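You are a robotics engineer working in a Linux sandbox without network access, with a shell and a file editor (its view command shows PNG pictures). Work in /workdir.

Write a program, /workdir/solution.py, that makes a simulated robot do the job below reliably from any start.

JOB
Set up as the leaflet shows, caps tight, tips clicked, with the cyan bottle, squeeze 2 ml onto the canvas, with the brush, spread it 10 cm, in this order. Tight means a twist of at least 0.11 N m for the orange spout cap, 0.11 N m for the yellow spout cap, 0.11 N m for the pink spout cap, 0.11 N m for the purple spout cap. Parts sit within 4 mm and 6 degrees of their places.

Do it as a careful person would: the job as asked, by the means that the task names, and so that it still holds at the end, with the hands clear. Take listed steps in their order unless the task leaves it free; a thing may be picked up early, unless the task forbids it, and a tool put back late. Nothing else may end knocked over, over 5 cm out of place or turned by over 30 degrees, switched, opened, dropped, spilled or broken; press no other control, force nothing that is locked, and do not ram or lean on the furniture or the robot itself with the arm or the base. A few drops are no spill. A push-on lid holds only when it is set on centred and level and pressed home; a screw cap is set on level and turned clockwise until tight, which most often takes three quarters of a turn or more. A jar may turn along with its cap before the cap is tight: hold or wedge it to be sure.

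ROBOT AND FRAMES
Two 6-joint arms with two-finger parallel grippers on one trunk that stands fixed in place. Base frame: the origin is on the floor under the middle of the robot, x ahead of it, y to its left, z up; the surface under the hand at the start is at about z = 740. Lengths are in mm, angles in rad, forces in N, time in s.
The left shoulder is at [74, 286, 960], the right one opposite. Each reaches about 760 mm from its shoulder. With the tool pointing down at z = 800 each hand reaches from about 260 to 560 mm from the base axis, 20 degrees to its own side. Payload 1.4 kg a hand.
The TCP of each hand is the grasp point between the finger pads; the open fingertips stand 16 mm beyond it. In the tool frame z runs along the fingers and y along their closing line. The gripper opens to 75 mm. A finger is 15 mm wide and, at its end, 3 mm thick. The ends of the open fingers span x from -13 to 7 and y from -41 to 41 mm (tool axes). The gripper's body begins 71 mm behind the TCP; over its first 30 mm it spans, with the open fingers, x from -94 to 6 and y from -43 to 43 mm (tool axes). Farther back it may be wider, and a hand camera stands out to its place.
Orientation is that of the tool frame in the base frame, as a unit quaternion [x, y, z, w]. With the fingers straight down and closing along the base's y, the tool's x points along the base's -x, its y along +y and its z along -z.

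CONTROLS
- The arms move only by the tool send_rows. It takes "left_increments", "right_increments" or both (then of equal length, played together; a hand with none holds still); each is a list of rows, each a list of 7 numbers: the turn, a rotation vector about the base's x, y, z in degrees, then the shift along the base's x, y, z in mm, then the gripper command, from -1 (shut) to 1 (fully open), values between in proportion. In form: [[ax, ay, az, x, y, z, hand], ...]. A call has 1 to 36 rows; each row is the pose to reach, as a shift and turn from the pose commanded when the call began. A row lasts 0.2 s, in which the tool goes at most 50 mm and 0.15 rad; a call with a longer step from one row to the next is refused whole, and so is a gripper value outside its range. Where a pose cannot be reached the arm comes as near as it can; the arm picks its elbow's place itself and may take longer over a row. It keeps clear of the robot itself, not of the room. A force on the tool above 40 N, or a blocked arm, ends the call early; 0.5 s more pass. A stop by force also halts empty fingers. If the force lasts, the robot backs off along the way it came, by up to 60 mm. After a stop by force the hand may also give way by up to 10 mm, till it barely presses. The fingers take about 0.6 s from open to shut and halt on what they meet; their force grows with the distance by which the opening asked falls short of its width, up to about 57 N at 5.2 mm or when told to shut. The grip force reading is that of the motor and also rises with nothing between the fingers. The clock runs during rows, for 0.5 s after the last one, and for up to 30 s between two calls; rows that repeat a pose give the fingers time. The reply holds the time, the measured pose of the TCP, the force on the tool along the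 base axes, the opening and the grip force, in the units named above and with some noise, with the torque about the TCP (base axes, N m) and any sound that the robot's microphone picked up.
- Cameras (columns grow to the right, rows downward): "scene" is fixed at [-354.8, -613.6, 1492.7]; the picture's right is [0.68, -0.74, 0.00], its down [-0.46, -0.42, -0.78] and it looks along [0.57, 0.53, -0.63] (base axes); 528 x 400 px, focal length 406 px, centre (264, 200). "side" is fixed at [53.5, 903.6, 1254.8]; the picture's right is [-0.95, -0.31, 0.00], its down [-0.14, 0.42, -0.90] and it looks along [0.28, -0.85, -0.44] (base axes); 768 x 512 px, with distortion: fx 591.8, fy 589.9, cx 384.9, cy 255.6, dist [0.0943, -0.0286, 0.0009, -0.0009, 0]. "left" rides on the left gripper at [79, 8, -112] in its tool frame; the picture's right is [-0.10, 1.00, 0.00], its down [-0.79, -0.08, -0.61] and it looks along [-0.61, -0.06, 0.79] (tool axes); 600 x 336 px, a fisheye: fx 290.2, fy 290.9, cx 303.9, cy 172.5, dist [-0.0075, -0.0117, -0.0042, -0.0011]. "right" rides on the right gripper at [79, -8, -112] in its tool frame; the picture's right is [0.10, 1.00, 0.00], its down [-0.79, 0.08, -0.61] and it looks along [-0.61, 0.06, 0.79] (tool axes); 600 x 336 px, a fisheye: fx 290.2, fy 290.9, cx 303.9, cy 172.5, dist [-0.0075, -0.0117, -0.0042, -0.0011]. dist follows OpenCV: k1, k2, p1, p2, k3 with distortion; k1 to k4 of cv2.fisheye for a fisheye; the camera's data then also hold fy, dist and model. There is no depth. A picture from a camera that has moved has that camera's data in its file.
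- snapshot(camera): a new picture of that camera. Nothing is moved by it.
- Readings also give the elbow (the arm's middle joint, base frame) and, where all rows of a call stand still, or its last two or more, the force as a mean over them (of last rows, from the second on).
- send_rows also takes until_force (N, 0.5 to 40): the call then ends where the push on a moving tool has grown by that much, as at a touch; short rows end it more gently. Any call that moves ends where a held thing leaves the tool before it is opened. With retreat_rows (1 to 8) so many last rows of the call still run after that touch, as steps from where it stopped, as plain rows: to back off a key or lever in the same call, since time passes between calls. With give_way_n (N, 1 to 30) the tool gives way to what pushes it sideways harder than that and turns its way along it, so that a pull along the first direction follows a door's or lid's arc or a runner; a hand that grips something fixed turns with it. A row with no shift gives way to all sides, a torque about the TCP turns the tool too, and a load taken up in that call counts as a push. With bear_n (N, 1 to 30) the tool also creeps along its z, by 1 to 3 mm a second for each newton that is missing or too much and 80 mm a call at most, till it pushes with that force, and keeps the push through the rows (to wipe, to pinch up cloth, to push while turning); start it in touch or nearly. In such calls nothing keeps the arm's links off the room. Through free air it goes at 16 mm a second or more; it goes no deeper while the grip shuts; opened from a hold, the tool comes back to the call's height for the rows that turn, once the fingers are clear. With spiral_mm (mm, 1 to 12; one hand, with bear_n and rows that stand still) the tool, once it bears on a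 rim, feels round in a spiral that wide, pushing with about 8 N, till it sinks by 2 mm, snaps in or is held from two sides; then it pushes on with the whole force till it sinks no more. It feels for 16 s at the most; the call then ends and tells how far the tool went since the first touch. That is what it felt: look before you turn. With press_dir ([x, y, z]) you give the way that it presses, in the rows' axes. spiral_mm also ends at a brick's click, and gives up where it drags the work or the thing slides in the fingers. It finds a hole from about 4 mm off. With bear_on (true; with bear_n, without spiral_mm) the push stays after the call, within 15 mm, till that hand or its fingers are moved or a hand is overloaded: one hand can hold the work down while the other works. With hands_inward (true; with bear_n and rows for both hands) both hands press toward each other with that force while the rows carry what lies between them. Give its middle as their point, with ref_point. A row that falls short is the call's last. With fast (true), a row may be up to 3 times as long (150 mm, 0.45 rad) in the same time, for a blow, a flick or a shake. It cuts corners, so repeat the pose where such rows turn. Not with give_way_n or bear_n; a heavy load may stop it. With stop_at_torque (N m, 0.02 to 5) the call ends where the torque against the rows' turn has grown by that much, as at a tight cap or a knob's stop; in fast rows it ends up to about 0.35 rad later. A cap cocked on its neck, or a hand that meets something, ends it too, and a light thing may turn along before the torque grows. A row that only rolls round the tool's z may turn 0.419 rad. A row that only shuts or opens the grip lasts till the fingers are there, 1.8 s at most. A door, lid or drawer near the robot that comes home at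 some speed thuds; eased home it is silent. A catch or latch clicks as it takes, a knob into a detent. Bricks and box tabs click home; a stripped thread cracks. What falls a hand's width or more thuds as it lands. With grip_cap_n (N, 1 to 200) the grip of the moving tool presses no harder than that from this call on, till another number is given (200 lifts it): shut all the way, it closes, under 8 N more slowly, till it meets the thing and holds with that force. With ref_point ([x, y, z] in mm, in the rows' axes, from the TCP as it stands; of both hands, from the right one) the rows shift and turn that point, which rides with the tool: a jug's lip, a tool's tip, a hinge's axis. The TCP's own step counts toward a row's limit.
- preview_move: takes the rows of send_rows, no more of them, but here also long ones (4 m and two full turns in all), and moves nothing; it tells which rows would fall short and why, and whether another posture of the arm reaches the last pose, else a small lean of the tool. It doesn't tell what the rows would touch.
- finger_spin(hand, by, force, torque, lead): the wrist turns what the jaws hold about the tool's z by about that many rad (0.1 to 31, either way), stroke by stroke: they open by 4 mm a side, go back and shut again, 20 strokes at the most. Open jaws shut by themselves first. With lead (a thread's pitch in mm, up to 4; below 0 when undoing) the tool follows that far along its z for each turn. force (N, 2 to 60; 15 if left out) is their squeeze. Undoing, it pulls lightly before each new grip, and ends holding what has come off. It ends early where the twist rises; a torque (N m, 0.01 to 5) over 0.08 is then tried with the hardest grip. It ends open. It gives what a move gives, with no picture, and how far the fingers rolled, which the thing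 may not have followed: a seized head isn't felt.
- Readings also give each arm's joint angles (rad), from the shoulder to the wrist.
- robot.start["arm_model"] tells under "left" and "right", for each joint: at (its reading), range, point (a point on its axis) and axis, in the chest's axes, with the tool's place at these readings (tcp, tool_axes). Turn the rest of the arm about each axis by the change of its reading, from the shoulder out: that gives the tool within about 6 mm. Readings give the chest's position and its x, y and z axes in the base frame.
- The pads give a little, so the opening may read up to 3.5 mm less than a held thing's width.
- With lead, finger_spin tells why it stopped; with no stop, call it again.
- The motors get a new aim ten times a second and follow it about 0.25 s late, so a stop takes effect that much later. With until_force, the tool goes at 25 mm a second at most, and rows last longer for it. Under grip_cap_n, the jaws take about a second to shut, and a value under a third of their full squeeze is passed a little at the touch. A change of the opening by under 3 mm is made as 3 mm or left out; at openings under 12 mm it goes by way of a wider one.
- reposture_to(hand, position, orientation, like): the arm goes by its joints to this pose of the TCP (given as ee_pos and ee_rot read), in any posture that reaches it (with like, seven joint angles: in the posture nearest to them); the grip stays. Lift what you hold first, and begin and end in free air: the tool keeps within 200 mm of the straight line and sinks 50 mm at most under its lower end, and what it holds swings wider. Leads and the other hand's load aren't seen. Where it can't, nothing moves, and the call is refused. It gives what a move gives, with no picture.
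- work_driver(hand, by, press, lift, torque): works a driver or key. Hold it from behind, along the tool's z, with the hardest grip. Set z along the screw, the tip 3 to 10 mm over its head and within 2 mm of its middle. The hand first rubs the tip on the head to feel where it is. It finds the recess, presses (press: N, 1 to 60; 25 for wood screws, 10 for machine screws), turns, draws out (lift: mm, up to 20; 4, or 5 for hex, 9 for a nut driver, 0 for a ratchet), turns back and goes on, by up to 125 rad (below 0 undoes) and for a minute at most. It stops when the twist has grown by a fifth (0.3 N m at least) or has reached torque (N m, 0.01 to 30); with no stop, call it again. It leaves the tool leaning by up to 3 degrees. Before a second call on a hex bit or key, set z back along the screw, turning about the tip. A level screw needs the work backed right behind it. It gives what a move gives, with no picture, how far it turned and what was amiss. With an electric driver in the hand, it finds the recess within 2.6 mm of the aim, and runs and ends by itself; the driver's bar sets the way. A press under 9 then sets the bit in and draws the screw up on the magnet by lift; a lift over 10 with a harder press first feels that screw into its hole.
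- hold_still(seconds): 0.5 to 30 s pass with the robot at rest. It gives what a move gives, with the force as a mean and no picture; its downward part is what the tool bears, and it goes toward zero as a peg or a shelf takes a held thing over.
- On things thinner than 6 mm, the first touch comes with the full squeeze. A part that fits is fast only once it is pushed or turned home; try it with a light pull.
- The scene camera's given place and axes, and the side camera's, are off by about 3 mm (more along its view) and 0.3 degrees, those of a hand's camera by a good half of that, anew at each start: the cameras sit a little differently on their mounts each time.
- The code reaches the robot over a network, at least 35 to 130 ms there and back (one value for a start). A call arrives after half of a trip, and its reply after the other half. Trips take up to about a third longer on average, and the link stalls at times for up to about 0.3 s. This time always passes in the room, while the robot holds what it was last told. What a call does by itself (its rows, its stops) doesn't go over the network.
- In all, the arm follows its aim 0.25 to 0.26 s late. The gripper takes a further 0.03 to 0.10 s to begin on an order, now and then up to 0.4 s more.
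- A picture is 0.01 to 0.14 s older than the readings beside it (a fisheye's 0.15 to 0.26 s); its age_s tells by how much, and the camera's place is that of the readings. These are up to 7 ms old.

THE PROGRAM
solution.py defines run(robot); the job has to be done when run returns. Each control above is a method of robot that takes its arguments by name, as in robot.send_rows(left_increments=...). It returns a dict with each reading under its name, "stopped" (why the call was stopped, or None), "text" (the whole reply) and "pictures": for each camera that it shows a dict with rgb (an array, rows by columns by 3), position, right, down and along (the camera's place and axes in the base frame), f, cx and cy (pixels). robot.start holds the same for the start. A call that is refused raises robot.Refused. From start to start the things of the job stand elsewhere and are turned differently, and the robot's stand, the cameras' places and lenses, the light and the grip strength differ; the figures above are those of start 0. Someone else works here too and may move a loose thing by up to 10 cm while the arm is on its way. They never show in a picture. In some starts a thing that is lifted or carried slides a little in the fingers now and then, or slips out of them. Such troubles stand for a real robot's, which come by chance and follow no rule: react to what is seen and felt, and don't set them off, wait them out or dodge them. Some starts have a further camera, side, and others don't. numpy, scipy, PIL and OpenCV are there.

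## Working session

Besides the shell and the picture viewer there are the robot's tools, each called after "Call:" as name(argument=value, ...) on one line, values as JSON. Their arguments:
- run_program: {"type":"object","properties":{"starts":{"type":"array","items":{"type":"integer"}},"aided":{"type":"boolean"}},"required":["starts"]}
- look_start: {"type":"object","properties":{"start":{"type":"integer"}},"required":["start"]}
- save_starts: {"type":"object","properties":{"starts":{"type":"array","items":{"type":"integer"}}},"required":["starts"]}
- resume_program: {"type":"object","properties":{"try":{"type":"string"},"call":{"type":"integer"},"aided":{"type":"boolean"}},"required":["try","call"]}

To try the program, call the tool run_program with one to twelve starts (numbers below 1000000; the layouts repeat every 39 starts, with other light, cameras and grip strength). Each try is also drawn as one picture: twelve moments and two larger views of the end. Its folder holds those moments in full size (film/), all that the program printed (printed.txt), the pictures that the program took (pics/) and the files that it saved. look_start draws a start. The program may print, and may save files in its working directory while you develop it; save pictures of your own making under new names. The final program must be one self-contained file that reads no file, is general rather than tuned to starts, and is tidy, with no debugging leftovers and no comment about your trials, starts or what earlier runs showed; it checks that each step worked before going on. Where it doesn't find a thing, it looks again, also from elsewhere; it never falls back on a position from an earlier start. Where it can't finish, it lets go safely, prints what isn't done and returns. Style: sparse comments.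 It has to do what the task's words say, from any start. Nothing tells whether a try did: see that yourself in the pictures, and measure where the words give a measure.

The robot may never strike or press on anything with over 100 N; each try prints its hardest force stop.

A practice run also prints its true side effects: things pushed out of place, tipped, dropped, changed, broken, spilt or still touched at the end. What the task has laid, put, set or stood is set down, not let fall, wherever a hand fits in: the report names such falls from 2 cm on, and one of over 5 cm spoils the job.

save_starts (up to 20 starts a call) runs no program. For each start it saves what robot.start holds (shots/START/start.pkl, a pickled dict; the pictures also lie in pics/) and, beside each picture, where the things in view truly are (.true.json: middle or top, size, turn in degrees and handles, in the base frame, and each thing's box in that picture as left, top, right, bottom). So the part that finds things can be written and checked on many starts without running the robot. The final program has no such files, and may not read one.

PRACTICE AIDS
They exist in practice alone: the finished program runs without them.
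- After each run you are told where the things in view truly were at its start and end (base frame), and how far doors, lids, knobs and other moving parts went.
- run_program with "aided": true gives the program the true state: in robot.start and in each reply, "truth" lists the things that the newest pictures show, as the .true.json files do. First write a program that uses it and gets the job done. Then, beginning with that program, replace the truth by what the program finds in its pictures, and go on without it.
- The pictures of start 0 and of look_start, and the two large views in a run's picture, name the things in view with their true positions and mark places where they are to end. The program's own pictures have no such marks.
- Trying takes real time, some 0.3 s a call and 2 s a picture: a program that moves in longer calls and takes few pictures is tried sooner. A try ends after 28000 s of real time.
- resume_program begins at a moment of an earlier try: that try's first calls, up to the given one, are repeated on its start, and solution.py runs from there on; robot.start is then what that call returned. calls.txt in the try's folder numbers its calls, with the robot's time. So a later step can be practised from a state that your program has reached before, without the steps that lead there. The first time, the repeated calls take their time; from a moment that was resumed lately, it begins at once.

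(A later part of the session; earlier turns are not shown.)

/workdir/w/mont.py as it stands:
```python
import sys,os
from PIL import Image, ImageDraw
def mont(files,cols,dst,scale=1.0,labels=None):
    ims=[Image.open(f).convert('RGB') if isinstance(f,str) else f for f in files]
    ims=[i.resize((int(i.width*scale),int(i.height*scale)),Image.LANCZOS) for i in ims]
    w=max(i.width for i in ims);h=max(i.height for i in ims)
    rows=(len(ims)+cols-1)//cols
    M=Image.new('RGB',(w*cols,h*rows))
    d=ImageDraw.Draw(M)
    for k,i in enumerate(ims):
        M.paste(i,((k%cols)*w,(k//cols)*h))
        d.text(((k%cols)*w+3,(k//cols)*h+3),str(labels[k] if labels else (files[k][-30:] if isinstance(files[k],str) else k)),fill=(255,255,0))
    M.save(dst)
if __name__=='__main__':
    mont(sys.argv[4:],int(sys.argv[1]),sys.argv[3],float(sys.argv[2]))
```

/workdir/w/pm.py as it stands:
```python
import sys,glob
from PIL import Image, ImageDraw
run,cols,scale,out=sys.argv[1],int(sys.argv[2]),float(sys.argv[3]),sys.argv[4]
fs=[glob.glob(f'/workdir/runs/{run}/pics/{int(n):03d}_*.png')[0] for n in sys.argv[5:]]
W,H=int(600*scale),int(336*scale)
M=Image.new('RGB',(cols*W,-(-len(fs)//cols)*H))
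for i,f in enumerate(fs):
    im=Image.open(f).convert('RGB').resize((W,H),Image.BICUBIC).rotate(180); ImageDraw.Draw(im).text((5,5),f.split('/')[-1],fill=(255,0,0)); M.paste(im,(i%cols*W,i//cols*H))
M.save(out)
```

```bash
cd /workdir/runs/044_start172; grep -n "TROUBLE" log.txt | cut -c1-200; grep -n "orange" log.txt | cut -c1-220 | head -70; ls v | tail -5
```

```text
377:[137 t320 c48] TROUBLE Failed('the orange bottle has been moved')
399:[148 t346 c49] TROUBLE Failed('the orange bottle has been moved')
421:[159 t371 c51] TROUBLE Failed('the orange bottle has been moved')
443:[170 t396 c52] TROUBLE Failed('the orange bottle has been moved')
465:[181 t421 c53] TROUBLE Failed('the orange bottle has been moved')
1376:[559 t1374 c99] TROUBLE Failed('the cyan bottle slipped from the fingers')
1435:[580 t1429 c104] TROUBLE Failed('the cyan bottle slipped from the fingers')
1483:[591 t1453 c111] TROUBLE Failed('the cyan bottle has been moved')
1555:[619 t1532 c117] TROUBLE Failed('no paint is seen on the canvas')
1566:[622 t1538 c118] TROUBLE Failed('no paint is seen on the canvas')
1577:[625 t1543 c118] TROUBLE Failed('no paint is seen on the canvas')
1588:[628 t1549 c118] TROUBLE Failed('no paint is seen on the canvas')
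1599:[631 t1555 c119] TROUBLE Failed('no paint is seen on the canvas')
1660:[660 t1636 c121] TROUBLE Failed('the paint is not spread far enough')
1723:[691 t1719 c124] TROUBLE Failed('the paint is not spread far enough')
1786:[722 t1802 c127] TROUBLE Failed('the paint is not spread far enough')
1852:[754 t1887 c130] TROUBLE Failed('the paint is not spread far enough')
1915:[785 t1970 c133] TROUBLE Failed('the paint is not spread far enough')
49:[26 t48 c18] seek orange bottle (0.76, array([ 401.36, -324.43,  739.96]))
54:[26 t48 c27] seek orange cap (0.9, array([267.62, -92.32, 739.9 ]))
58:[26 t48 c31] seek orange tip (0.93, array([ 473.7 , -133.84,  740.03]))
69:[26 t48 c32] orange bottle (array([ 401.36, -324.43,  739.96]), np.float64(5.8749198218107804e-05))
74:[26 t48 c32] orange cap (array([267.62, -92.32, 739.9 ]), np.float64(5.212881683476894e-06))
78:[26 t48 c32] orange tip (array([ 473.7 , -133.84,  740.03]), np.float64(-1.5900338546073548e-06))
368:[133 t306 c47] STEP orange bottle
369:[133 t306 c47] plan orange bottle 3.91 left direct 67.00
374:[137 t320 c48] refit orange bottle 0.00 10.00 [0. 0. 0. 0. 0. 0.] [1.5 1.5]
375:[137 t320 c48] refit orange bottle 0.00 10.00 [-0.05 -0.14  0.    0.   -0.    0.  ] [8. 8.]
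376:[137 t320 c48] seek orange bottle None
377:[137 t320 c48] TROUBLE Failed('the orange bottle has been moved')
387:[144 t337 c49] seek orange bottle (0.8, array([ 401.6 , -324.2 ,  739.96]))
391:[145 t337 c49] refit orange bottle 0.84 103.00 [-0.15 -0.08  0.   -0.   -0.    0.  ] [0.64 0.49]
392:[145 t337 c49] plan orange bottle 3.90 left direct 67.00
396:[148 t346 c49] refit orange bottle 0.02 17.00 [ 0.71  0.51  0.02  0.   -0.    0.  ] [0.97 1.22]
397:[148 t346 c49] refit orange bottle 0.43 20.00 [ 4.28  2.26 -0.04 -0.01 -0.02 -0.  ] [8. 8.]
398:[148 t346 c49] seek orange bottle None
399:[148 t346 c49] TROUBLE Failed('the orange bottle has been moved')
409:[155 t362 c50] seek orange bottle (0.79, array([ 401.13, -324.23,  739.94]))
413:[156 t362 c50] refit orange bottle 0.83 105.00 [ 0.22 -0.21  0.01 -0.   -0.    0.  ] [0.64 0.48]
414:[156 t362 c50] plan orange bottle 3.91 left direct 67.00
418:[159 t371 c50] refit orange bottle 0.00 14.00 [ 0.69  0.67 -0.03 -0.    0.    0.  ] [1.   1.25]
419:[159 t371 c50] refit orange bottle 0.12 22.00 [ 5.89  1.17 -0.09  0.01 -0.01  0.  ] [8. 8.]
420:[159 t371 c51] seek orange bottle None
421:[159 t371 c51] TROUBLE Failed('the orange bottle has been moved')
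431:[166 t387 c51] seek orange bottle (0.78, array([ 401.2 , -324.25,  739.95]))
435:[167 t387 c51] refit orange bottle 0.82 105.00 [ 0.02 -0.01 -0.   -0.   -0.   -0.  ] [0.63 0.48]
436:[167 t387 c51] plan orange bottle 3.88 left direct 67.00
440:[170 t396 c52] refit orange bottle 0.00 19.00 [ 1.24  0.38  0.06 -0.    0.    0.  ] [0.99 1.23]
441:[170 t396 c52] refit orange bottle 0.41 20.00 [ 4.21  3.63 -0.09 -0.01 -0.   -0.  ] [8. 8.]
442:[170 t396 c52] seek orange bottle None
443:[170 t396 c52] TROUBLE Failed('the orange bottle has been moved')
453:[177 t412 c52] seek orange bottle (0.8, array([ 401.41, -324.21,  739.95]))
457:[178 t412 c53] refit orange bottle 0.83 105.00 [ 0.01  0.02 -0.   -0.   -0.   -0.  ] [0.62 0.47]
458:[178 t412 c53] plan orange bottle 3.89 left direct 67.00
462:[181 t421 c53] refit orange bottle 0.00 13.00 [ 0.43  0.34 -0.01 -0.    0.    0.  ] [0.99 1.23]
463:[181 t421 c53] refit orange bottle 0.41 20.00 [ 1.89  5.44 -0.11 -0.02 -0.01 -0.01] [8. 8.]
464:[181 t421 c53] seek orange bottle None
465:[181 t421 c53] TROUBLE Failed('the orange bottle has been moved')
470:[185 t429 c53] GAVE UP orange bottle the orange bottle has been moved
471:[185 t429 c53] SAVED orange_bottle call 185
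478:[188 t437 c53] seek orange bottle (0.79, array([ 401.61, -323.98,  739.95]))
482:[189 t437 c54] refit orange bottle 0.83 105.00 [-0.07  0.03  0.01 -0.   -0.    0.  ] [0.62 0.47]
659:[257 t572 c64] STEP orange cap
660:[257 t572 c64] plan orange cap 0.73 right direct 8.00
664:[259 t577 c64] refit orange cap 1.00 90.00 [ 0.09  0.2   0.01 -0.   -0.01  0.  ] [0.46 0.54]
677:[267 t595 c65]   slid? orange cap 0.00 0.86 0.00 
678:[267 t595 c65]    gauge orange bottle [ 0.03  0.03  0.01 -0.05 -0.02  0.  ]
679:[267 t595 c65]    gauge orange cap [ 0.59  0.46 -0.04 -0.23 -0.08 -0.01]
682:[267 t595 c65] measured orange cap (np.float64(0.9082767038929219), np.float64(98.0)) [ 403.36 -324.42  875.64] lean 0.54 
688:[270 t599 c66]   slid? orange cap 0.00 0.93 0.00 
689:[270 t599 c66]    gauge orange bottle [ 0.01  0.02 -0.01  0.   -0.08  0.  ]
690:[270 t599 c66]    gauge orange cap [ 0.6   0.55  0.03 -0.16 -0.14  0.  ]
693:[270 t599 c66] measured orange cap (np.float64(0.9986875176429748), np.float64(80.0)) [ 401.15 -324.2   856.58] lean 0.03 
704:[276 t606 c66]    gauge orange bottle [-0.08 -0.1  -0.02  0.09 -0.06  0.  ]
705:[276 t606 c66]    gauge orange cap [-0.07 -0.27 -0.65 -0.21  0.02  0.  ]
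708:[276 t606 c66] PLACED orange cap 1.00 106.00 [ 0.12 -0.02 -0.63] 0.21 
719:[282 t622 c67]    gauge orange bottle [-0.06 -0.09 -0.04  0.1  -0.01 -0.  ]
720:[282 t622 c67]    gauge orange cap [-0.15 -0.27 -0.19  0.39 -0.02 -0.  ]
733:[291 t678 c67]    gauge orange bottle [-0.01 -0.05 -0.03 -0.    0.07  0.  ]
734:[291 t678 c67]    gauge orange cap [0.1  0.   0.1  0.08 0.22 0.  ]
744:[296 t698 c68]    gauge orange bottle [-0.14 -0.11 -0.1   0.04 -0.05  0.  ]
745:[296 t698 c68]    gauge orange cap [-0.21 -0.08 -0.4  -0.19  0.11  0.  ]
749:[297 t701 c68] SAVED orange_cap call 297
1036:[433 t1122 c80] STEP orange tip
1037:[433 t1122 c81] plan orange tip 1.01 right direct 8.00
1040:[435 t1126 c81] refit orange tip 1.00 49.00 [1.21 1.16 0.04 0.   0.   0.  ] [0.85 0.75]
1056:[443 t1142 c81]   slid? orange tip 0.00 0.91 0.00 
1057:[443 t1142 c82]    gauge orange bottle [-0.21 -0.18 -0.08 -0.01 -0.15  0.  ]
231.jpg
232.jpg
233.jpg
234.jpg
p185.png
```

```bash
cd /workdir/runs/044_start156; grep -n "TROUBLE" log.txt | cut -c1-200; grep -n "drip" log.txt | cut -c1-220 | tail -50; cd /workdir/w; cat src/e_world.py
```

```text
368:[139 t331 c52] TROUBLE Failed('the orange bottle slipped from the fingers')
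1183:[485 t1223 c97] TROUBLE Failed("something is in the hand's way")
1256:[515 t1286 c101] TROUBLE Failed('the purple tip has been moved')
1349:[552 t1365 c106] TROUBLE Failed('the drip cup slipped from the fingers')
1457:[568 t1401 c120] TROUBLE Failed('the drip cup cannot be reached')
1467:[572 t1415 c126] TROUBLE Failed('the drip cup cannot be reached')
1476:[575 t1426 c131] TROUBLE Failed('the drip cup cannot be reached')
1485:[578 t1437 c137] TROUBLE Failed('the drip cup cannot be reached')
1608:[611 t1521 c145]    find drip cup [602.97  74.92 740.  ] 85.20 0.32 31.00
1609:[611 t1521 c145]    find drip cup [577.4   47.67 740.  ] 85.20 0.23 32.00
1610:[611 t1521 c145]    find drip cup [539.34  18.23 777.3 ] 85.97 0.17 38.00
1611:[611 t1521 c145]    find drip cup [552.62  37.16 740.  ] 85.20 0.14 37.00
1612:[611 t1521 c145]    find drip cup [618.83  85.   740.  ] 85.20 0.30 31.00
1613:[611 t1521 c145]    find drip cup [618.83  85.   740.  ] 85.20 0.29 32.00
1614:[611 t1521 c146] seek drip cup (0.32, array([675.54,  96.42, 759.93]))
1625:[616 t1534 c147]    find drip cup [607.75  78.71 740.  ] 85.20 0.23 91.00
1626:[616 t1534 c147] seek drip cup (0.23, array([669.18,  25.8 , 759.92]))
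1631:[618 t1538 c147]    find drip cup [311.7  65.2 755.7] 85.19 0.16 8.00
1632:[618 t1538 c147]    find drip cup [418.47 170.06 755.7 ] 12.78 0.07 33.00
1633:[618 t1538 c147]    find drip cup [427.31 187.38 740.  ] 0.00 0.15 34.00
1634:[618 t1538 c147]    find drip cup [446.83 225.63 740.  ] 85.20 0.15 26.00
1635:[618 t1538 c147]    find drip cup [395.16 124.38 831.8 ] 85.55 0.14 47.00
1636:[618 t1538 c147]    find drip cup [419.6  172.27 753.7 ] 11.41 0.15 33.00
1637:[618 t1538 c148]    find drip cup [ 523.45 -112.54  777.3 ] 85.20 0.00 0.00
1638:[618 t1538 c148]    find drip cup [ 523.45 -112.54  777.3 ] 85.20 0.00 0.00
1639:[618 t1538 c148]    find drip cup [ 511.23 -112.18  755.7 ] 0.00 0.00 0.00
1640:[618 t1538 c148]    find drip cup [ 543.63 -113.12  755.7 ] 85.20 0.00 0.00
1641:[618 t1538 c148]    find drip cup [ 543.63 -113.12  755.7 ] 85.20 0.00 0.00
1642:[618 t1538 c148]    find drip cup [ 558.3  -113.55  740.  ] 85.20 0.12 8.00
1643:[618 t1538 c148]    find drip cup [ 558.3  -113.55  740.  ] 85.20 0.00 0.00
1644:[618 t1538 c148]    find drip cup [ 513.1  -112.24  753.7 ] 0.00 0.00 0.00
1645:[618 t1538 c148] seek drip cup (0.15, array([413.5 , 161.61, 755.65]))
1650:[620 t1543 c148]    find drip cup [ 575.08 -258.73  740.  ] 0.00 0.28 26.00
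1651:[620 t1543 c148]    find drip cup [ 613.31 -251.68  740.  ] 85.20 0.23 25.00
1652:[620 t1543 c148]    find drip cup [ 613.31 -251.68  740.  ] 85.20 0.23 26.00
1653:[620 t1543 c148]    find drip cup [ 308.47 -187.73  740.  ] 85.20 0.29 19.00
1654:[620 t1543 c149]    find drip cup [ 342.55 -186.14  740.  ] 85.20 0.30 20.00
1655:[620 t1543 c149]    find drip cup [ 503.67 -200.6   740.  ] 0.00 0.24 47.00
1656:[620 t1543 c149]    find drip cup [ 531.39 -185.    740.  ] 85.20 0.12 23.00
1657:[620 t1543 c149]    find drip cup [ 531.39 -185.    740.  ] 85.20 0.22 40.00
1658:[620 t1543 c149]    find drip cup [ 542.13 -171.21  755.7 ] 2.90 0.20 41.00
1659:[620 t1543 c149]    find drip cup [ 558.33 -161.54  740.  ] 0.00 0.23 41.00
1660:[620 t1543 c149]    find drip cup [ 594.1  -140.19  740.  ] 85.20 0.15 32.00
1661:[620 t1543 c149]    find drip cup [ 594.1  -140.19  740.  ] 85.20 0.18 31.00
1662:[620 t1543 c149]    find drip cup [ 380.64 -122.95  755.7 ] 85.24 0.35 27.00
1663:[620 t1543 c149]    find drip cup [ 440.84 -124.59  755.7 ] 77.53 0.26 33.00
1664:[620 t1543 c149]    find drip cup [212.57 -21.04 740.  ] 0.00 0.16 40.00
1665:[620 t1543 c150]    find drip cup [ 493.62 -142.5   777.3 ] 4.11 0.23 44.00
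1666:[620 t1543 c150]    find drip cup [ 524.8 -113.8  777.3] 85.99 0.21 41.00
1667:[620 t1543 c150]    find drip cup [ 513.04 -124.62  755.7 ] 14.36 0.27 38.00
1668:[620 t1543 c150]    find drip cup [558.34 -82.92 740.  ] 85.20 0.24 15.00
1669:[620 t1543 c150]    find drip cup [558.34 -82.92 740.  ] 85.20 0.24 16.00
1670:[620 t1543 c150]    find drip cup [ 514.84 -122.97  753.7 ] 5.03 0.21 40.00
1671:[620 t1543 c150]    find drip cup [ 493.62 -142.5   777.3 ] 4.11 0.23 44.00
1672:[620 t1543 c150]    find drip cup [274.26  -6.63 740.  ] 0.00 0.15 33.00
1673:[620 t1543 c150]    find drip cup [294.66  50.6  755.7 ] 86.36 -0.11 34.00
1674:[620 t1543 c151]    find drip cup [169.58 467.71 740.  ] 85.20 0.17 9.00
1675:[620 t1543 c151] seek drip cup (0.28, array([ 564.95, -270.32,  740.01]))


# ---------------------------------------------------------------- what is known of the room

PARKED = {"left": np.array([0.35, 0.0, 1.6, 1.25, 0.0, 0.0]), "right": np.array([-0.15, 0.0, 1.6, 1.25, 0.0, 0.0])}
SURVEY = {"left": [(290, 90, 960, -35, -5), (290, 240, 960, -20, -8), (280, 380, 960, 10, -8), (420, 250, 960, -60, 25),
                   (380, 160, 940, -10, 15)],
          "right": [(290, -90, 975, 35, -3), (280, -270, 975, 20, -5), (270, -400, 975, -10, -5), (440, -320, 975, 0, 12),
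                    (430, -230, 975, 65, 25), (400, -160, 975, 10, 15)]}


def postures():
    """Many tool poses from the arm's foot, from which to choose one to look from."""
    q = np.random.default_rng(2).uniform((-1.3, -0.6, 0.6, -0.6, -1.1, -1.6), (1.3, 1.3, 2.4, 1.45, 1.1, 1.6), (150000, 6))
    tools = links(q[joint_room(q) > 0.06])[-1]
    return tools[(tools[:, 0, 3] > 130) & (np.abs(tools[:, 2, 3] - 50) < 150) & (tools[:, 2, 2] < -0.3)]


POSTURES = postures()


def in_sight(cameras, points, slack=0.0):
    """Whether points lie well within a hand camera's picture and clear of its fingers."""
    x, y, z = np.moveaxis(apply(inverse(cameras), points), -1, 0)
    framed = (np.abs(x) < (0.8 + 2 * slack) * z) & (y > -(0.42 + slack) * z) & (z > 170)
    return framed & (y * z < 0.6 * x ** 2 - (0.25 - slack / 2) * z ** 2)


def crowding(clearance):
    return np.where(clearance > 0, (7 / (np.abs(clearance) + 1.5)) ** 2, np.inf)


class World:
    """The arms, the things, and the ways of looking at them and of moving among them."""

    def __init__(self, robot):
        self.robot, self.calibration = robot, Calibration()
        self.arms = [Arm(robot, self.calibration, side) for side in FEET]
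        self.tray = Thing("tray", "tray")
        self.tray.put(self.calibration.tray())
        self.canvas, self.brush = Thing("canvas", "canvas", "marble"), Thing("brush", "brush", "orange")
        self.cyan, self.cup = Thing("cyan bottle", "squeeze bottle", "teal"), Thing("drip cup", "cup", "hollow")
        self.risers = [Thing("riser", "riser", "sky") for _ in FRAMES]
        self.bottles, self.caps, self.tips = ([Thing(f"{colour} {kind}", kind, colour) for colour in COLOURS]
                                              for kind in ("bottle", "cap", "tip"))
        self.things = [self.canvas, self.brush, *self.risers, self.cyan, *self.bottles, self.cup, *self.caps, *self.tips]
        self.fixtures = [self.tray]
        self.plate = Thing("base plate", "room", pieces=[block((-90, 172), (-445, 445), (790, 862))])
        self.plate.put(np.eye(4))
        self.room = [self.plate]
        self.white = {}

    def other(self, arm):
        return self.arms[arm is self.arms[0]]

    def solids(self, *without):
        return [thing for thing in self.fixtures + self.things if thing.local is not None
                and not any(thing is left or thing.rides_on(left) for left in without)]

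    def standing(self, *without):
        """What may hide a thing in a picture."""
        return ([thing for thing in self.solids(*without) if thing in self.fixtures or not thing.lost]
                + [self.plate] + [arm.fingers() for arm in self.arms])

    def rests(self, thing):
        """The levels and attitudes in which to seek a thing; one that has been handled may have fallen."""
        if thing.home is None:
            return [(thing.level, np.eye(4))]
        levels = {TABLE, MAT + 2, RACK_TOP, thing.level, self.canvas.level + 17.6}
        rests = [(level, attitude) for level in levels for attitude in thing.attitudes()]
        rises = () if thing.site is None else {0, thing.site.depth}
        return rests + [(thing.site.pose[2, 3] + rise, np.eye(4)) for rise in rises]

    def has_room(self, thing, place, others):
        """Whether a thing could rest at a place: on the table, on another thing, or at the site it was meant for."""
        site = None if thing.site is None else thing.site.pose[:3, 3]
        if site is not None and norm(place - site) < 15 + thing.site.depth and -1 < place[2] - site[2] < thing.site.depth + 1:
            return True
        x, y = apply(inverse(self.tray.pose), place)[0, :2]
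        below, above = np.min([other.distance(place + np.array([(0, 0, -2), (0, 0, 8)])) for other in others], 0)
        return -215 < x < 340 and abs(y) < 700 and above > 4 and (place[2] in (TABLE, thing.level) or below < 6)

    # Looking

    def look(self, arm):
        """Takes a picture and learns from the tray in it where the camera is."""
        picture = self.robot.snapshot(camera=arm.side)["pictures"][arm.side]
        arm.q = solve_joints(inverse(FEET[arm.side]) @ View.stated_pose(picture) @ inverse(MOUNTS[arm.side]))
        view = View(picture, *self.calibration.expect(arm.side, arm.q, arm.drift))
        view.arm, view.q, view.drift = arm, arm.q, arm.drift
        view.clear &= 1 - view.silhouette(finger_hulls(arm.gap), 3, self.calibration.mount(arm.side))
        centres, radii = (rows[2 * len(FINGER_BALLS):] for rows in self.other(arm).balls(self.other(arm).q, 0, False))
        for pixel, size in zip(view.project(centres), radii / norm(centres - view.eye) * view.focal[0]):
            cv2.circle(view.clear, tuple(map(int, pixel)), int(1.1 * size) + 2, 0, -1)
        view.white = self.white.get(arm.side, view.white)
        view.placed = self.place_view(view)
        if view.placed:
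            arm.trim = self.calibration.trim(arm.side, arm.q, arm.drift, view.pose)
            if arm.side not in self.white and view.balance(apply(self.tray.pose, BARE_TABLE)):
                self.white[arm.side] = view.white
        else:
            view.pose = arm.pose @ self.calibration.mount(arm.side)
            view.doubt = spread(0.7, 0.15)
        DEV.viewed(self, view)  # dev
        return view

    def place_view(self, view):
        """Fits a view to the tray, which may have slid; tells whether that worked."""
        calibration, tray, state = self.calibration, self.tray.pose, (view.arm.side, view.q, view.drift)
        hidden = view.silhouette([hull for thing in self.solids() + [self.other(view.arm).fingers()]
                                  if thing is not self.tray and norm(thing.pose[:2, 3] - view.eye[:2]) < 700
                                  for hull in thing.hulls()], 2)
        saved = calibration.covariance.copy()
        best = None
        for slide in (0, 4, 50):
            calibration.loosen_tray(slide, slide / 5)
            view.pose, view.doubt = calibration.expect(*state)
            vague = view.doubt.diagonal()[:3].max() > 3 ** 2 or view.doubt.diagonal()[3:].max() > (0.7 * DEG) ** 2
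            start = None
            if view.doubt.diagonal()[:3].max() > 12 ** 2 or view.doubt.diagonal()[3:].max() > (1.2 * DEG) ** 2:
                start = nudged(view.pose, search(lambda x: tray_match(view, tray, nudged(view.pose, x), hidden), view.doubt))
            fit = fit_camera(view, tray, start, hidden, (8, 5, 3, 2) if vague else (5, 3, 2))
            if fit is None:
                break
            step = difference(fit[0], view.pose)
            surprise = step @ np.linalg.solve(view.doubt, step)
            DEV.note("tray", slide, fit[3], surprise, step * (1, 1, 1, 57.3, 57.3, 57.3))  # dev
            if fit[3] > (0.7 if slide > 10 else 0.55) and surprise < 25:
                best = fit
                break
        if best is None:
            calibration.covariance = saved
            view.pose, view.doubt = calibration.expect(*state)
            return False
        view.doubt = np.linalg.inv(np.linalg.inv(view.doubt) + best[1]) + spread(0.15, 0.03)
        view.pose = calibration.learn(*state, *best[:3])
        self.tray.put(calibration.tray())
        return True

    def seek(self, thing, views, within=np.inf):
        """Searches the views for a thing, near its last place if asked; tells whether it was found."""
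        others = self.standing(thing)

        def allowed(place):
            return (thing.local is None or norm(place[:2] - thing.pose[:2, 3]) < within) and self.has_room(thing, place, others)

        found = find(thing, views, self.rests(thing), others, allowed)
        DEV.note("seek", thing.name, found and (round(float(found[0]), 2), found[1][:3, 3]))  # dev
        if found is None or found[0] < thing.convincing:
            return False
        thing.put(found[1])
        thing.doubt, thing.lost = found[2], False
        return True

    def refit(self, thing, view, slide=4.0, wide=False):
        """Measures a standing thing anew. Gives None if it is out of sight, else whether it is there."""
        others = self.standing(thing)
        doubt = resting(thing, slide) + (0 if thing.home is None else thing.doubt)
        pose, doubt = track(thing, doubt, [view], others) if wide else fit_thing(thing, thing.pose, doubt, [view], others)
        score, count = likeness(thing, pose, [view], others)
        DEV.note("refit", thing.name, score, count, difference(pose, thing.pose) * (1, 1, 1, 57.3, 57.3, 57.3), np.sqrt(doubt.diagonal()[:2]))  # dev
        if count < 10:
            return None
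        if score < thing.convincing:
            return False
        thing.put(pose, thing.carrier)
        thing.doubt, thing.lost = doubt, False
        return True

    def gauge(self, doubts, views):
        """Measures things together with the cameras; each has its own doubt against what carries it."""
        things = list(doubts)
        owners = things + [view.arm for view in views]
        poses = [thing.pose for thing in things] + [view.pose for view in views]
        chain = np.eye(6 * len(owners)).reshape(len(owners), 6, -1)
        for i, thing in enumerate(things):
            if thing.carrier in owners:
                j = owners.index(thing.carrier)
                chain[i] += lever(poses[i][:3, 3] - poses[j][:3, 3]) @ chain[j]
                if j >= len(things):
                    poses[i] = poses[j] @ inverse(self.calibration.mount(thing.carrier.side)) @ thing.local
        chain = chain.reshape(6 * len(owners), -1)
        doubt = chain @ block_diag(*doubts.values(), *(view.doubt for view in views)) @ chain.T
        found = adjust(things, poses[:len(things)], doubt, views, self.standing())[0]
        for i, owner in enumerate(owners): DEV.note("   gauge", getattr(owner, "name", None) or owner.side, difference(found[i], poses[i]) * D6)  # dev
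        for view, pose in zip(views, found[len(things):]):
< truncated 79 characters >e, view.q, view.drift, pose)
        for thing, pose in zip(things, found):
            thing.put(pose, thing.carrier)
        for view in views: DEV.draw(self, view, "gauge", things)  # dev

    def look_both(self, arm):
        """A view from the other hand and one from this one, both placed against the tray as it is now."""
        first, tray = self.look(self.other(arm)), self.tray.pose
        second = self.look(arm)
        if first.placed:
            first.pose = self.tray.pose @ inverse(tray) @ first.pose
        return [first, second]

    def review(self, view):
        """Checks the loose things in a view and follows those that have been moved."""
        for thing in self.things:
            if thing.carrier is None and not thing.lost and norm(thing.pose[:3, 3] - view.eye) < 480:
                score, count = likeness(thing, thing.pose, [view], self.standing(thing))
                if count >= 16 and score < 0.6 * thing.convincing and self.refit(thing, view) is False:
                    thing.lost = True
        for thing in self.things:
            if thing.lost and thing.home is None:
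                self.seek(thing, [view], 140)

    def viewpoints(self, arm, middle, without, floor, across=None, margin=0.0, berth=None, marks=None):
        """Joint angles from which the hand's camera has a free sight of a place, and if it can of some marks, the best first.

        It looks from above, or else across the line of sight from another eye. With a margin, that much around
        the place must be clear of the other hand and of its load. With a berth, the arm keeps that far from
        the other one, also when that goes down.
        """
        partner, mount = self.other(arm), self.calibration.mount(arm.side)
        tools = np.vstack([arm.target[None], self.calibration.foot(arm.side) @ POSTURES])
        tools = tools[in_sight(tools @ mount, middle)[:, 0] & (tools[:, 2, 3] > floor)]
        q, cameras = arm.motors(tools), tools @ mount
        eyes, (x, _, z) = cameras[:, :3, 3], apply(inverse(cameras), middle)[:, 0].T
        reach = norm(eyes - middle)
        rays = (middle - eyes) / reach[:, None]
        way = joint_way(q, arm.goal)
        cost = reach / 100 + np.abs(x / z) + way / 400 + (way > 5) + 0.25 * (q[:, 4:] ** 2).sum(1)
        if marks is not None:
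            cost += 12 * (1 - in_sight(cameras, marks, 0.17).mean(1))
        if across is not None:
            sight = middle - across
            cost += 2.5 / (norm(np.cross(rays, sight / norm(sight))) + 0.01) + 4 * (rays[:, 2] + 0.5) ** 2
        else:
            cost += 4 * (1 + rays[:, 2])
        centres, radii = partner.balls(partner.q, partner.gap, margin > 0)
        along = (centres - middle) @ rays.T
        gaps = np.sqrt(np.maximum(norm(centres - middle)[:, None] ** 2 - np.minimum(along, 0) ** 2, 0)) - radii[:, None]
        cost += np.interp(gaps.min(0), (-3, 4 + margin, 12 + margin), (6, 1, 0))
        best = np.argsort(np.where(joint_room(q) > 0.03, cost, np.inf))[:400]
        q, eyes, cost = q[best], eyes[best], cost[best]
        rays, reach = rays[best], reach[best]  # dev
        for other in self.solids(*self.arms, *without) + self.room[:2]:
            start, ends = apply(inverse(other.pose), middle)[0], apply(inverse(other.pose), eyes)
            for grow, price in (4.0, 4.0), (15.0, 1.0):
                cost += price * np.any([pierces(piece, start, ends, grow, False) for piece in other.pieces], 0)
        if len(q) == 0:
            return q
        roomy = self.clearance(arm, q, 30, partner=partner.held is not None) > 20
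        for drop in (0, 40) if berth else ():
            roomy &= self.apart(arm.balls(q, 30), partner, partner.motors(shift(0, 0, -drop) @ partner.pose)) > berth
        DEV.note("   viewpoints", arm.side, across is not None, len(q), np.sum(roomy), np.sort(cost[roomy])[:3], rays[roomy][cost[roomy].argmin()] if np.any(roomy) else "", reach[roomy][cost[roomy].argmin()] if np.any(roomy) else "")  # dev
        return q[roomy][np.argsort(cost[roomy])]

    def nearest(self, place):
        return min(self.arms, key=lambda arm: norm(FEET[arm.side][:3, 3] - place))

    def look_at(self, place, without=(), floor=TABLE + 185, **options):
        """Looks at a place with a free hand, the nearer if it can; gives None if neither can."""
        for arm in self.nearest(place), self.other(self.nearest(place)):
            for choice in self.viewpoints(arm, place, without, floor, **options)[:1] if arm.held is None else ():
                self.travel(arm, choice, 10)
                view = self.look(arm)
                self.review(view)
                return view
        return None

    def inspect(self, thing, slide=4.0):
        """Looks at a thing from above and measures it; tells whether it is there."""
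        view = self.look_at(apply(thing.pose, thing.middle)[0], (thing,), thing.level + 185)
        there = None if view is None else self.refit(thing, view, slide)
        thing.lost = thing.lost if there is None else not there
        return not thing.lost

    def make_sure(self, thing):
        """Takes a closer look at a find; it takes two views to tell how a thing lies that may have fallen."""
        if thing.home is None or thing.fold == 1:
            return self.inspect(thing)
        middle, thing.lost = apply(thing.pose, thing.middle)[0], True
        first = self.look_at(middle, (thing,), middle[2] + 130)
        second = first and self.look_at(middle, (thing,), middle[2] + 100, across=first.eye)
        return first is not None and self.seek(thing, [view for view in (first, second) if view], 40 + thing.radius)

    def hunt(self, thing, looks=30):
        """Looks for a lost thing, first around its last place and then all over the table."""
        places = apply(self.tray.pose, grid(np.arange(-170, 300, 90), np.arange(-630, 631, 90), [TABLE]))
        last = self.tray.pose[:3, 3] + (0, -250, TABLE) if thing.local is None else thing.pose[:3, 3]
        places = np.vstack([last, places[np.argsort(norm(places - last))]])
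        for _ in range(looks):
            if len(places) == 0:
                break
            view = self.look_at(places[0] + (0, 0, 10), (thing,), TABLE + 210)
            places = places[1:]
            if view is not None:
                if (not thing.lost or self.seek(thing, [view])) and self.make_sure(thing):
                    return True
                hidden = view.silhouette([hull for other in self.standing(thing, self.tray) if other is not self.plate
                                          for hull in other.hulls()], 4)
                seen = view.sees(places) & (view.sample(hidden, view.project(places), False) == 0) if len(places) else []
                places = places[~(seen & (norm(places - view.eye) < 340))] if len(places) else places
        return False

    def locate(self, thing, accuracy=2.0):
        """Makes sure of a loose thing's place, and looks for others that have gone missing."""
        for other in self.things:
            if other.lost and other.local is not None and other is not thing and not self.hunt(other, 4):
                other.local = None
        if not thing.lost and thing.doubt[:2, :2].trace() > accuracy ** 2:
            self.inspect(thing)
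        if thing.lost and not self.hunt(thing):
            raise Failed(f"the {thing.name} was not found")

    def watch(self, worker, middle, without, across=True, margin=0.0, berth=58.0):
        """Brings the free hand's camera to where it sees what the working hand does at a place."""
        arm, eye = self.other(worker), (worker.pose @ self.calibration.mount(worker.side))[:3, 3]
        for choice in self.viewpoints(arm, middle, without, TABLE + 130, eye if across else None, margin, berth)[:60:20]:
            corners = self.route(arm, choice, arm.gap)[1] if joint_way(arm.goal, choice) > 5 else ()
            if corners is not None:
                if len(corners):
                    self.go(arm, corners, 10)
                return True
        self.travel(arm, PARKED[arm.side])
        return False

    def survey(self):
        """Calibrates both hands on the tray and finds the things."""
        views = []
        for arm in self.arms:
            self.go(arm, PARKED[arm.side], 10, 0)
        for swing in 0, 15, -15:
            for arm in self.arms:
                if arm.side not in self.white:
                    for x, y, z, azimuth, tilt in SURVEY[arm.side]:
                        self.go(arm, arm.motors(hand_pose((x, y, z), (azimuth + swing) * DEG, (tilt + abs(swing) / 2) * DEG)))
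                        views.append(self.look(arm))
                    self.go(arm, PARKED[arm.side], rest=0)
        if len(self.white) < 2:
            raise Failed("the tray was not found")
        for view in views:
            view.white, view.cache = self.white[view.arm.side], {}
            view.placed = view.placed or self.place_view(view)
        for view in views:
            view.pose, view.doubt = self.calibration.expect(view.arm.side, view.q, view.drift)
            fit = fit_camera(view, self.tray.pose)
            if fit is not None and fit[3] > 0.55:
                view.pose = fit[0]
        self.furnish(find_leaflet(views + [View(self.robot.start["pictures"]["scene"])], self.tray.pose))
        for thing in self.things:
            self.seek(thing, views)
        self.locate(self.canvas, np.inf)
        stand = Thing("stand", "stand")
        stand.put(self.canvas.pose @ shift(0, 0, -50))
        self.fixtures.append(stand)
        for thing in self.things:
            if thing.lost:
                self.hunt(thing, 12)
        DEV.surveyed(self, views)  # dev

    def furnish(self, foot):
        """Adds the side wall and the leaflet; an unseen leaflet is given all the room behind the rack."""
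        half = 360 if foot is None else 235
        wedge = Piece([(x, y, z) for y in (-half, half) for x, z in ((-6, 0), (146, 268), (280, 0), (280, 268))])
        leaflet = Thing("leaflet", "room", pieces=[wedge])
        wall = Thing("wall", "room", pieces=[block((-300, 500), (-800, -720), (TABLE, 1400))])
        leaflet.put(self.tray.pose @ shift(185, 0, TABLE) if foot is None else foot)
        wall.put(self.tray.pose)
        self.room += [leaflet, wall]

    # Moving

    def clearance(self, arm, q, gap, without=(), load=True, partner=True):
        """The least distance between the arm and the room, for each set of joint angles."""
        centres, radii = arm.balls(q, gap, load)
        above = centres[..., 2] - radii - TABLE
        # The fingertips may go right down to the table.
        above[..., :8] += 12
        # The hand must also keep off its own shoulder.
        offsets = centres[..., :-10, :] - FEET[arm.side][:3, 3]
        offsets[..., 2] = np.maximum(offsets[..., 2] - 30, 0)
        least = np.minimum(above.min(-1), (norm(offsets) - radii[:-10] - 72).min(-1))
        low, high = centres.min((0, 1)) - 90, centres.max((0, 1)) + 90
        for thing in self.solids(arm, *without) + self.room:
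            middle = apply(thing.pose, thing.middle)[0]
            if norm(middle - np.clip(middle, low, high)) < thing.radius:
                least = np.minimum(least, (thing.distance(centres) - radii).min(-1))
        if partner:
            least = np.minimum(least, self.apart((centres, radii), self.other(arm), self.other(arm).q) - 30)
        return least

    def apart(self, balls, arm, q):
        """How far each set of balls stays from an arm at joint angles."""
        (centres, radii), (there, sizes) = balls, arm.balls(q, arm.gap)
        gaps = cdist(centres.reshape(-1, 3), there[18:]) - sizes[18:]
        return (gaps.min(1).reshape(centres.shape[:2]) - radii).min(-1)

    def route(self, arm, goal, gap):
        """A short and roomy way in joint space: its cost beyond that of the straight way, and its corners."""
        ends = np.array([arm.goal, goal])
        poses = self.calibration.tool(arm.side, ends)
        upright = arm.held is not None and lean(poses @ arm.held.local).max() < 8 * DEG
        inward = (FEET[arm.side][:3, 3] - poses[:, :3, 3]) * (1, 1, 0)
        inward /= norm(inward)[:, None]
        rng = np.random.default_rng(1)
        lifts = grid((0, 35, 80, 130), (0, 35, 80, 130))
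        plain = np.zeros((len(lifts), 2, 3))
        plain[..., 2] = lifts
        varied = rng.uniform(0, 120, (40, 2, 1)) * inward + rng.uniform((-25, -25, 20), (25, 25, 220), (40, 2, 3))
        best, sunk = (np.inf, None), max(3 - self.clearance(arm, ends[:1], gap)[0], 0)
        for offsets in (plain, varied):
            vias = np.clip(arm.motors(shift(*np.moveaxis(offsets, -1, 0)) @ poses), JOINT_LOW + 0.02, JOINT_HIGH - 0.02)
            for pair in vias:
                corners = np.vstack([ends[0], pair, ends[1]])
                length = np.r_[0, np.cumsum(joint_way(corners[:-1], corners[1:]) + 1e-6)]
                if length[-1] / 100 > best[0]:
                    continue
                at = np.linspace(0, length[-1], 3 + int(length[-1] / 22))[1:-1]
                q = np.stack([np.interp(at, length, c) for c in corners.T], 1)
                allowance = np.clip(18 - 0.3 * np.minimum(at, length[-1] - at), 0, None) + np.interp(at, (30, 90), (sunk, 0))
                cost = length[-1] / 100 + 3 * crowding(self.clearance(arm, q, gap) - 10 + allowance).max()
                if upright:
                    cost += (lean(self.calibration.tool(arm.side, q) @ arm.held.local).max() / (14 * DEG)) ** 4
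                if cost < best[0]:
                    best = cost, corners[1:]
            if best[0] < joint_way(*ends) / 100 + 4:
                break
        return best[0] - joint_way(*ends) / 100, best[1]

    def travel(self, arm, goal, opening=None, rest=1):
        """Takes an arm to joint angles; the other arm is parked if it is in the way and can be."""
        if joint_way(arm.goal, goal) < 5:
            return
        other, gap = self.other(arm), max(arm.gap, opening or 0)
        movable = other.held is None and joint_way(other.goal, PARKED[other.side]) > 20
        crowded = movable and self.clearance(arm, goal[None], gap, [self.tray, *self.things])[0] < 25
        cost, corners = (np.inf, None) if crowded else self.route(arm, goal, gap)
        if movable and cost > 6:
            retreat = self.route(other, PARKED[other.side], other.gap)[1]
            if retreat is not None:
                self.go(other, retreat, rest=0)
            corners = self.route(arm, goal, gap)[1]
        if corners is None:
            raise Failed("no free way for the arm")
        self.go(arm, corners, opening, rest)

    def park(self, arm):
        self.travel(arm, PARKED[arm.side], rest=0)

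    def go(self, arm, corners, opening=None, rest=1):
        arm.trim = np.zeros(6)
        if not arm.follow(corners, 40.0 if arm.held is None else 30.0, opening, rest):
            raise Failed("the arm was stopped on its way")
```

```bash
cd /workdir/w; python pm.py 044_start168 2 1.3 /tmp/a.png 192 193 194 195 196 197; sed -n 1435,1490p ../runs/044_start168/log.txt | grep -v "sent" | cut -c1-200; ls ../runs/044_start168/v | tail -30 | tr '\n' ' '
```

```text
[602 t1509 c110] blob diameter 14.32 35.19
[602 t1509 c110] DOSE 13.00 volume 0.63 [ True  True  True  True]
[604 t1512 c110] pulse lasted 1.00 asked 1.00
[608 t1516 c110] view 196 left - tray [472.4   51.11   0.11]
[608 t1516 c110] blob diameter 21.38 58.53
[608 t1516 c110] DOSE 14.00 volume 1.40 [ True  True  True  True]
[610 t1520 c110] pulse lasted 1.40 asked 1.43
[614 t1524 c110] view 197 left - tray [472.4   51.11   0.11]
[614 t1524 c110] blob diameter 28.16 72.79
[614 t1524 c110] DOSE 14.00 volume 2.43 [ True  True  True  True]
[617 t1537 c111] view 198 right - tray [472.4   51.11   0.11]
[617 t1537 c111]   slid? cyan bottle 3.00 0.90 0.00 
[617 t1537 c111]    gauge cyan bottle [-0.62  0.16  0.24  0.03 -0.28  0.05]
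[617 t1537 c111]    gauge right [0. 0. 0. 0. 0. 0.]
[617 t1537 c111] measured cyan bottle (np.float64(0.8948314747911819), np.float64(47.0)) [ 529.57 -254.21  766.7 ] lean 0.29 
[618 t1541 c111] settle [  3.66   0.34   4.15  -0.35 -13.64   1.48]
[619 t1542 c111] down [-0.03  0.04  0.88 -0.1  -0.25 -0.2 ]
[621 t1545 c111] SAVED squeezing_the_paint call 621
[621 t1545 c111] STEP cyan bottle back
[621 t1545 c111]    viewpoints right False 400 400 [5.98 6.11 6.11] [ 0.34  0.11 -0.93] 264.82
[623 t1551 c111] view 199 right - tray [472.4   51.11   0.11]
[623 t1551 c111] refit cyan bottle 0.52 45.00 [ 0.79 -0.11  0.03 -0.    0.    0.  ] [1.2  1.02]
[623 t1551 c111] SAVED cyan_bottle_back call 623
[623 t1551 c111] STEP finding the paint
[623 t1551 c111]    viewpoints left False 400 400 [5.97 6.12 6.61] [ 0.51 -0.2  -0.83] 287.78
[625 t1555 c111] tray 0 0.84 1.03 [-0.53  0.12 -0.2   0.04  0.05  0.02]
[625 t1555 c111] view 200 left placed tray [472.76  51.06   0.11]
[625 t1555 c111] refit canvas 0.81 79.00 [-2.06  0.19 -0.11  0.   -0.02 -0.02] [0.77 0.44]
[625 t1555 c111]    gauge canvas [ 0.09 -0.02 -0.08  0.04 -0.04  0.  ]
[625 t1555 c111]    gauge left [-0.02  0.01  0.04 -0.   -0.    0.  ]
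[625 t1555 c111] PLACED canvas [-0.88  0.88  0.    0.    0.    0.74]  [472.76  51.06]
[625 t1555 c112] blob diameter 54.08 55.55
[625 t1555 c112] BLOB from above 9.30 [-20.79 -47.37   1.  ] [-15.  -55.   17.6]
[625 t1555 c112] SAVED finding_the_paint call 625
[625 t1555 c112] STEP spreading the paint
[627 t1562 c112] view 201 left - tray [472.76  51.06   0.11]
[627 t1562 c112] refit brush 0.95 159.00 [0.86 1.62 0.22 0.   0.   0.12] [0.74 0.75]
181.jpg 182.jpg 183.jpg 184.jpg 185.jpg 186.jpg 187.jpg 188.jpg 189.jpg 190.jpg 191.jpg 193.jpg 194.jpg 195.jpg 196.jpg 197.jpg 198.jpg 200.jpg 201.jpg 202.jpg 203.jpg 204.jpg 205.jpg p193.png p194.png p195.png p196.png p197.png p200.png p205.png Traceback (most recent call last):
  File "/workdir/w/pm.py", line 4, in <module>
    fs=[glob.glob(f'/workdir/runs/{run}/pics/{int(n):03d}_*.png')[0] for n in sys.argv[5:]]
        ~~~~~~~~~~~~~~~~~~~~~~~~~~~~~~~~~~~~~~~~~~~~~~~~~~~~~~~~~^^^
IndexError: list index out of range
```

View /tmp/a.png

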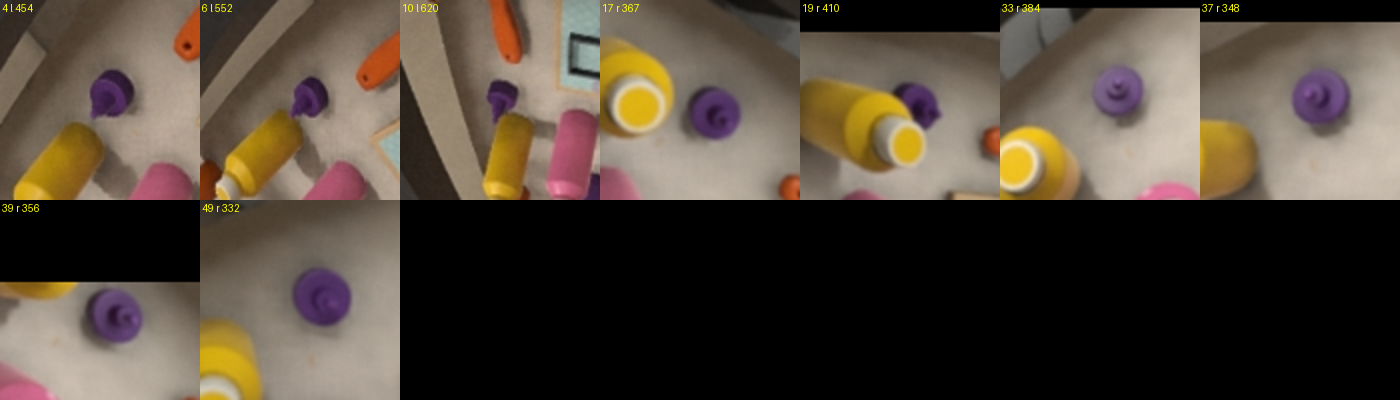

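```bash
cd /workdir/runs/044_start168/v; python /workdir/w/mont.py 3 0.5 /tmp/a.png 193.jpg 194.jpg 195.jpg 196.jpg 197.jpg 200.jpg; python /workdir/w/mont.py 3 1 /tmp/b.png p193.png p194.png p195.png p196.png p197.png p200.png; python -c "
from PIL import Image
for f in ['193.jpg','p193.png']: print(Image.open(f).size)"; ls ../pics | tail -30 | tr '\n' ' '
```

```text
(900, 504)
(492, 240)
639_left.json 639_left.png 645_left.json 645_left.png 651_left.json 651_left.png 657_left.json 657_left.png 664_left.json 664_left.png 670_left.json 670_left.png 673_right.json 673_right.png 679_right.json 679_right.png 681_left.json 681_left.png 683_left.json 683_left.png 690_right.json 690_right.png 691_left.json 691_left.png 704_left.json 704_left.png 711_left.json 711_left.png 713_left.json 713_left.png 
```

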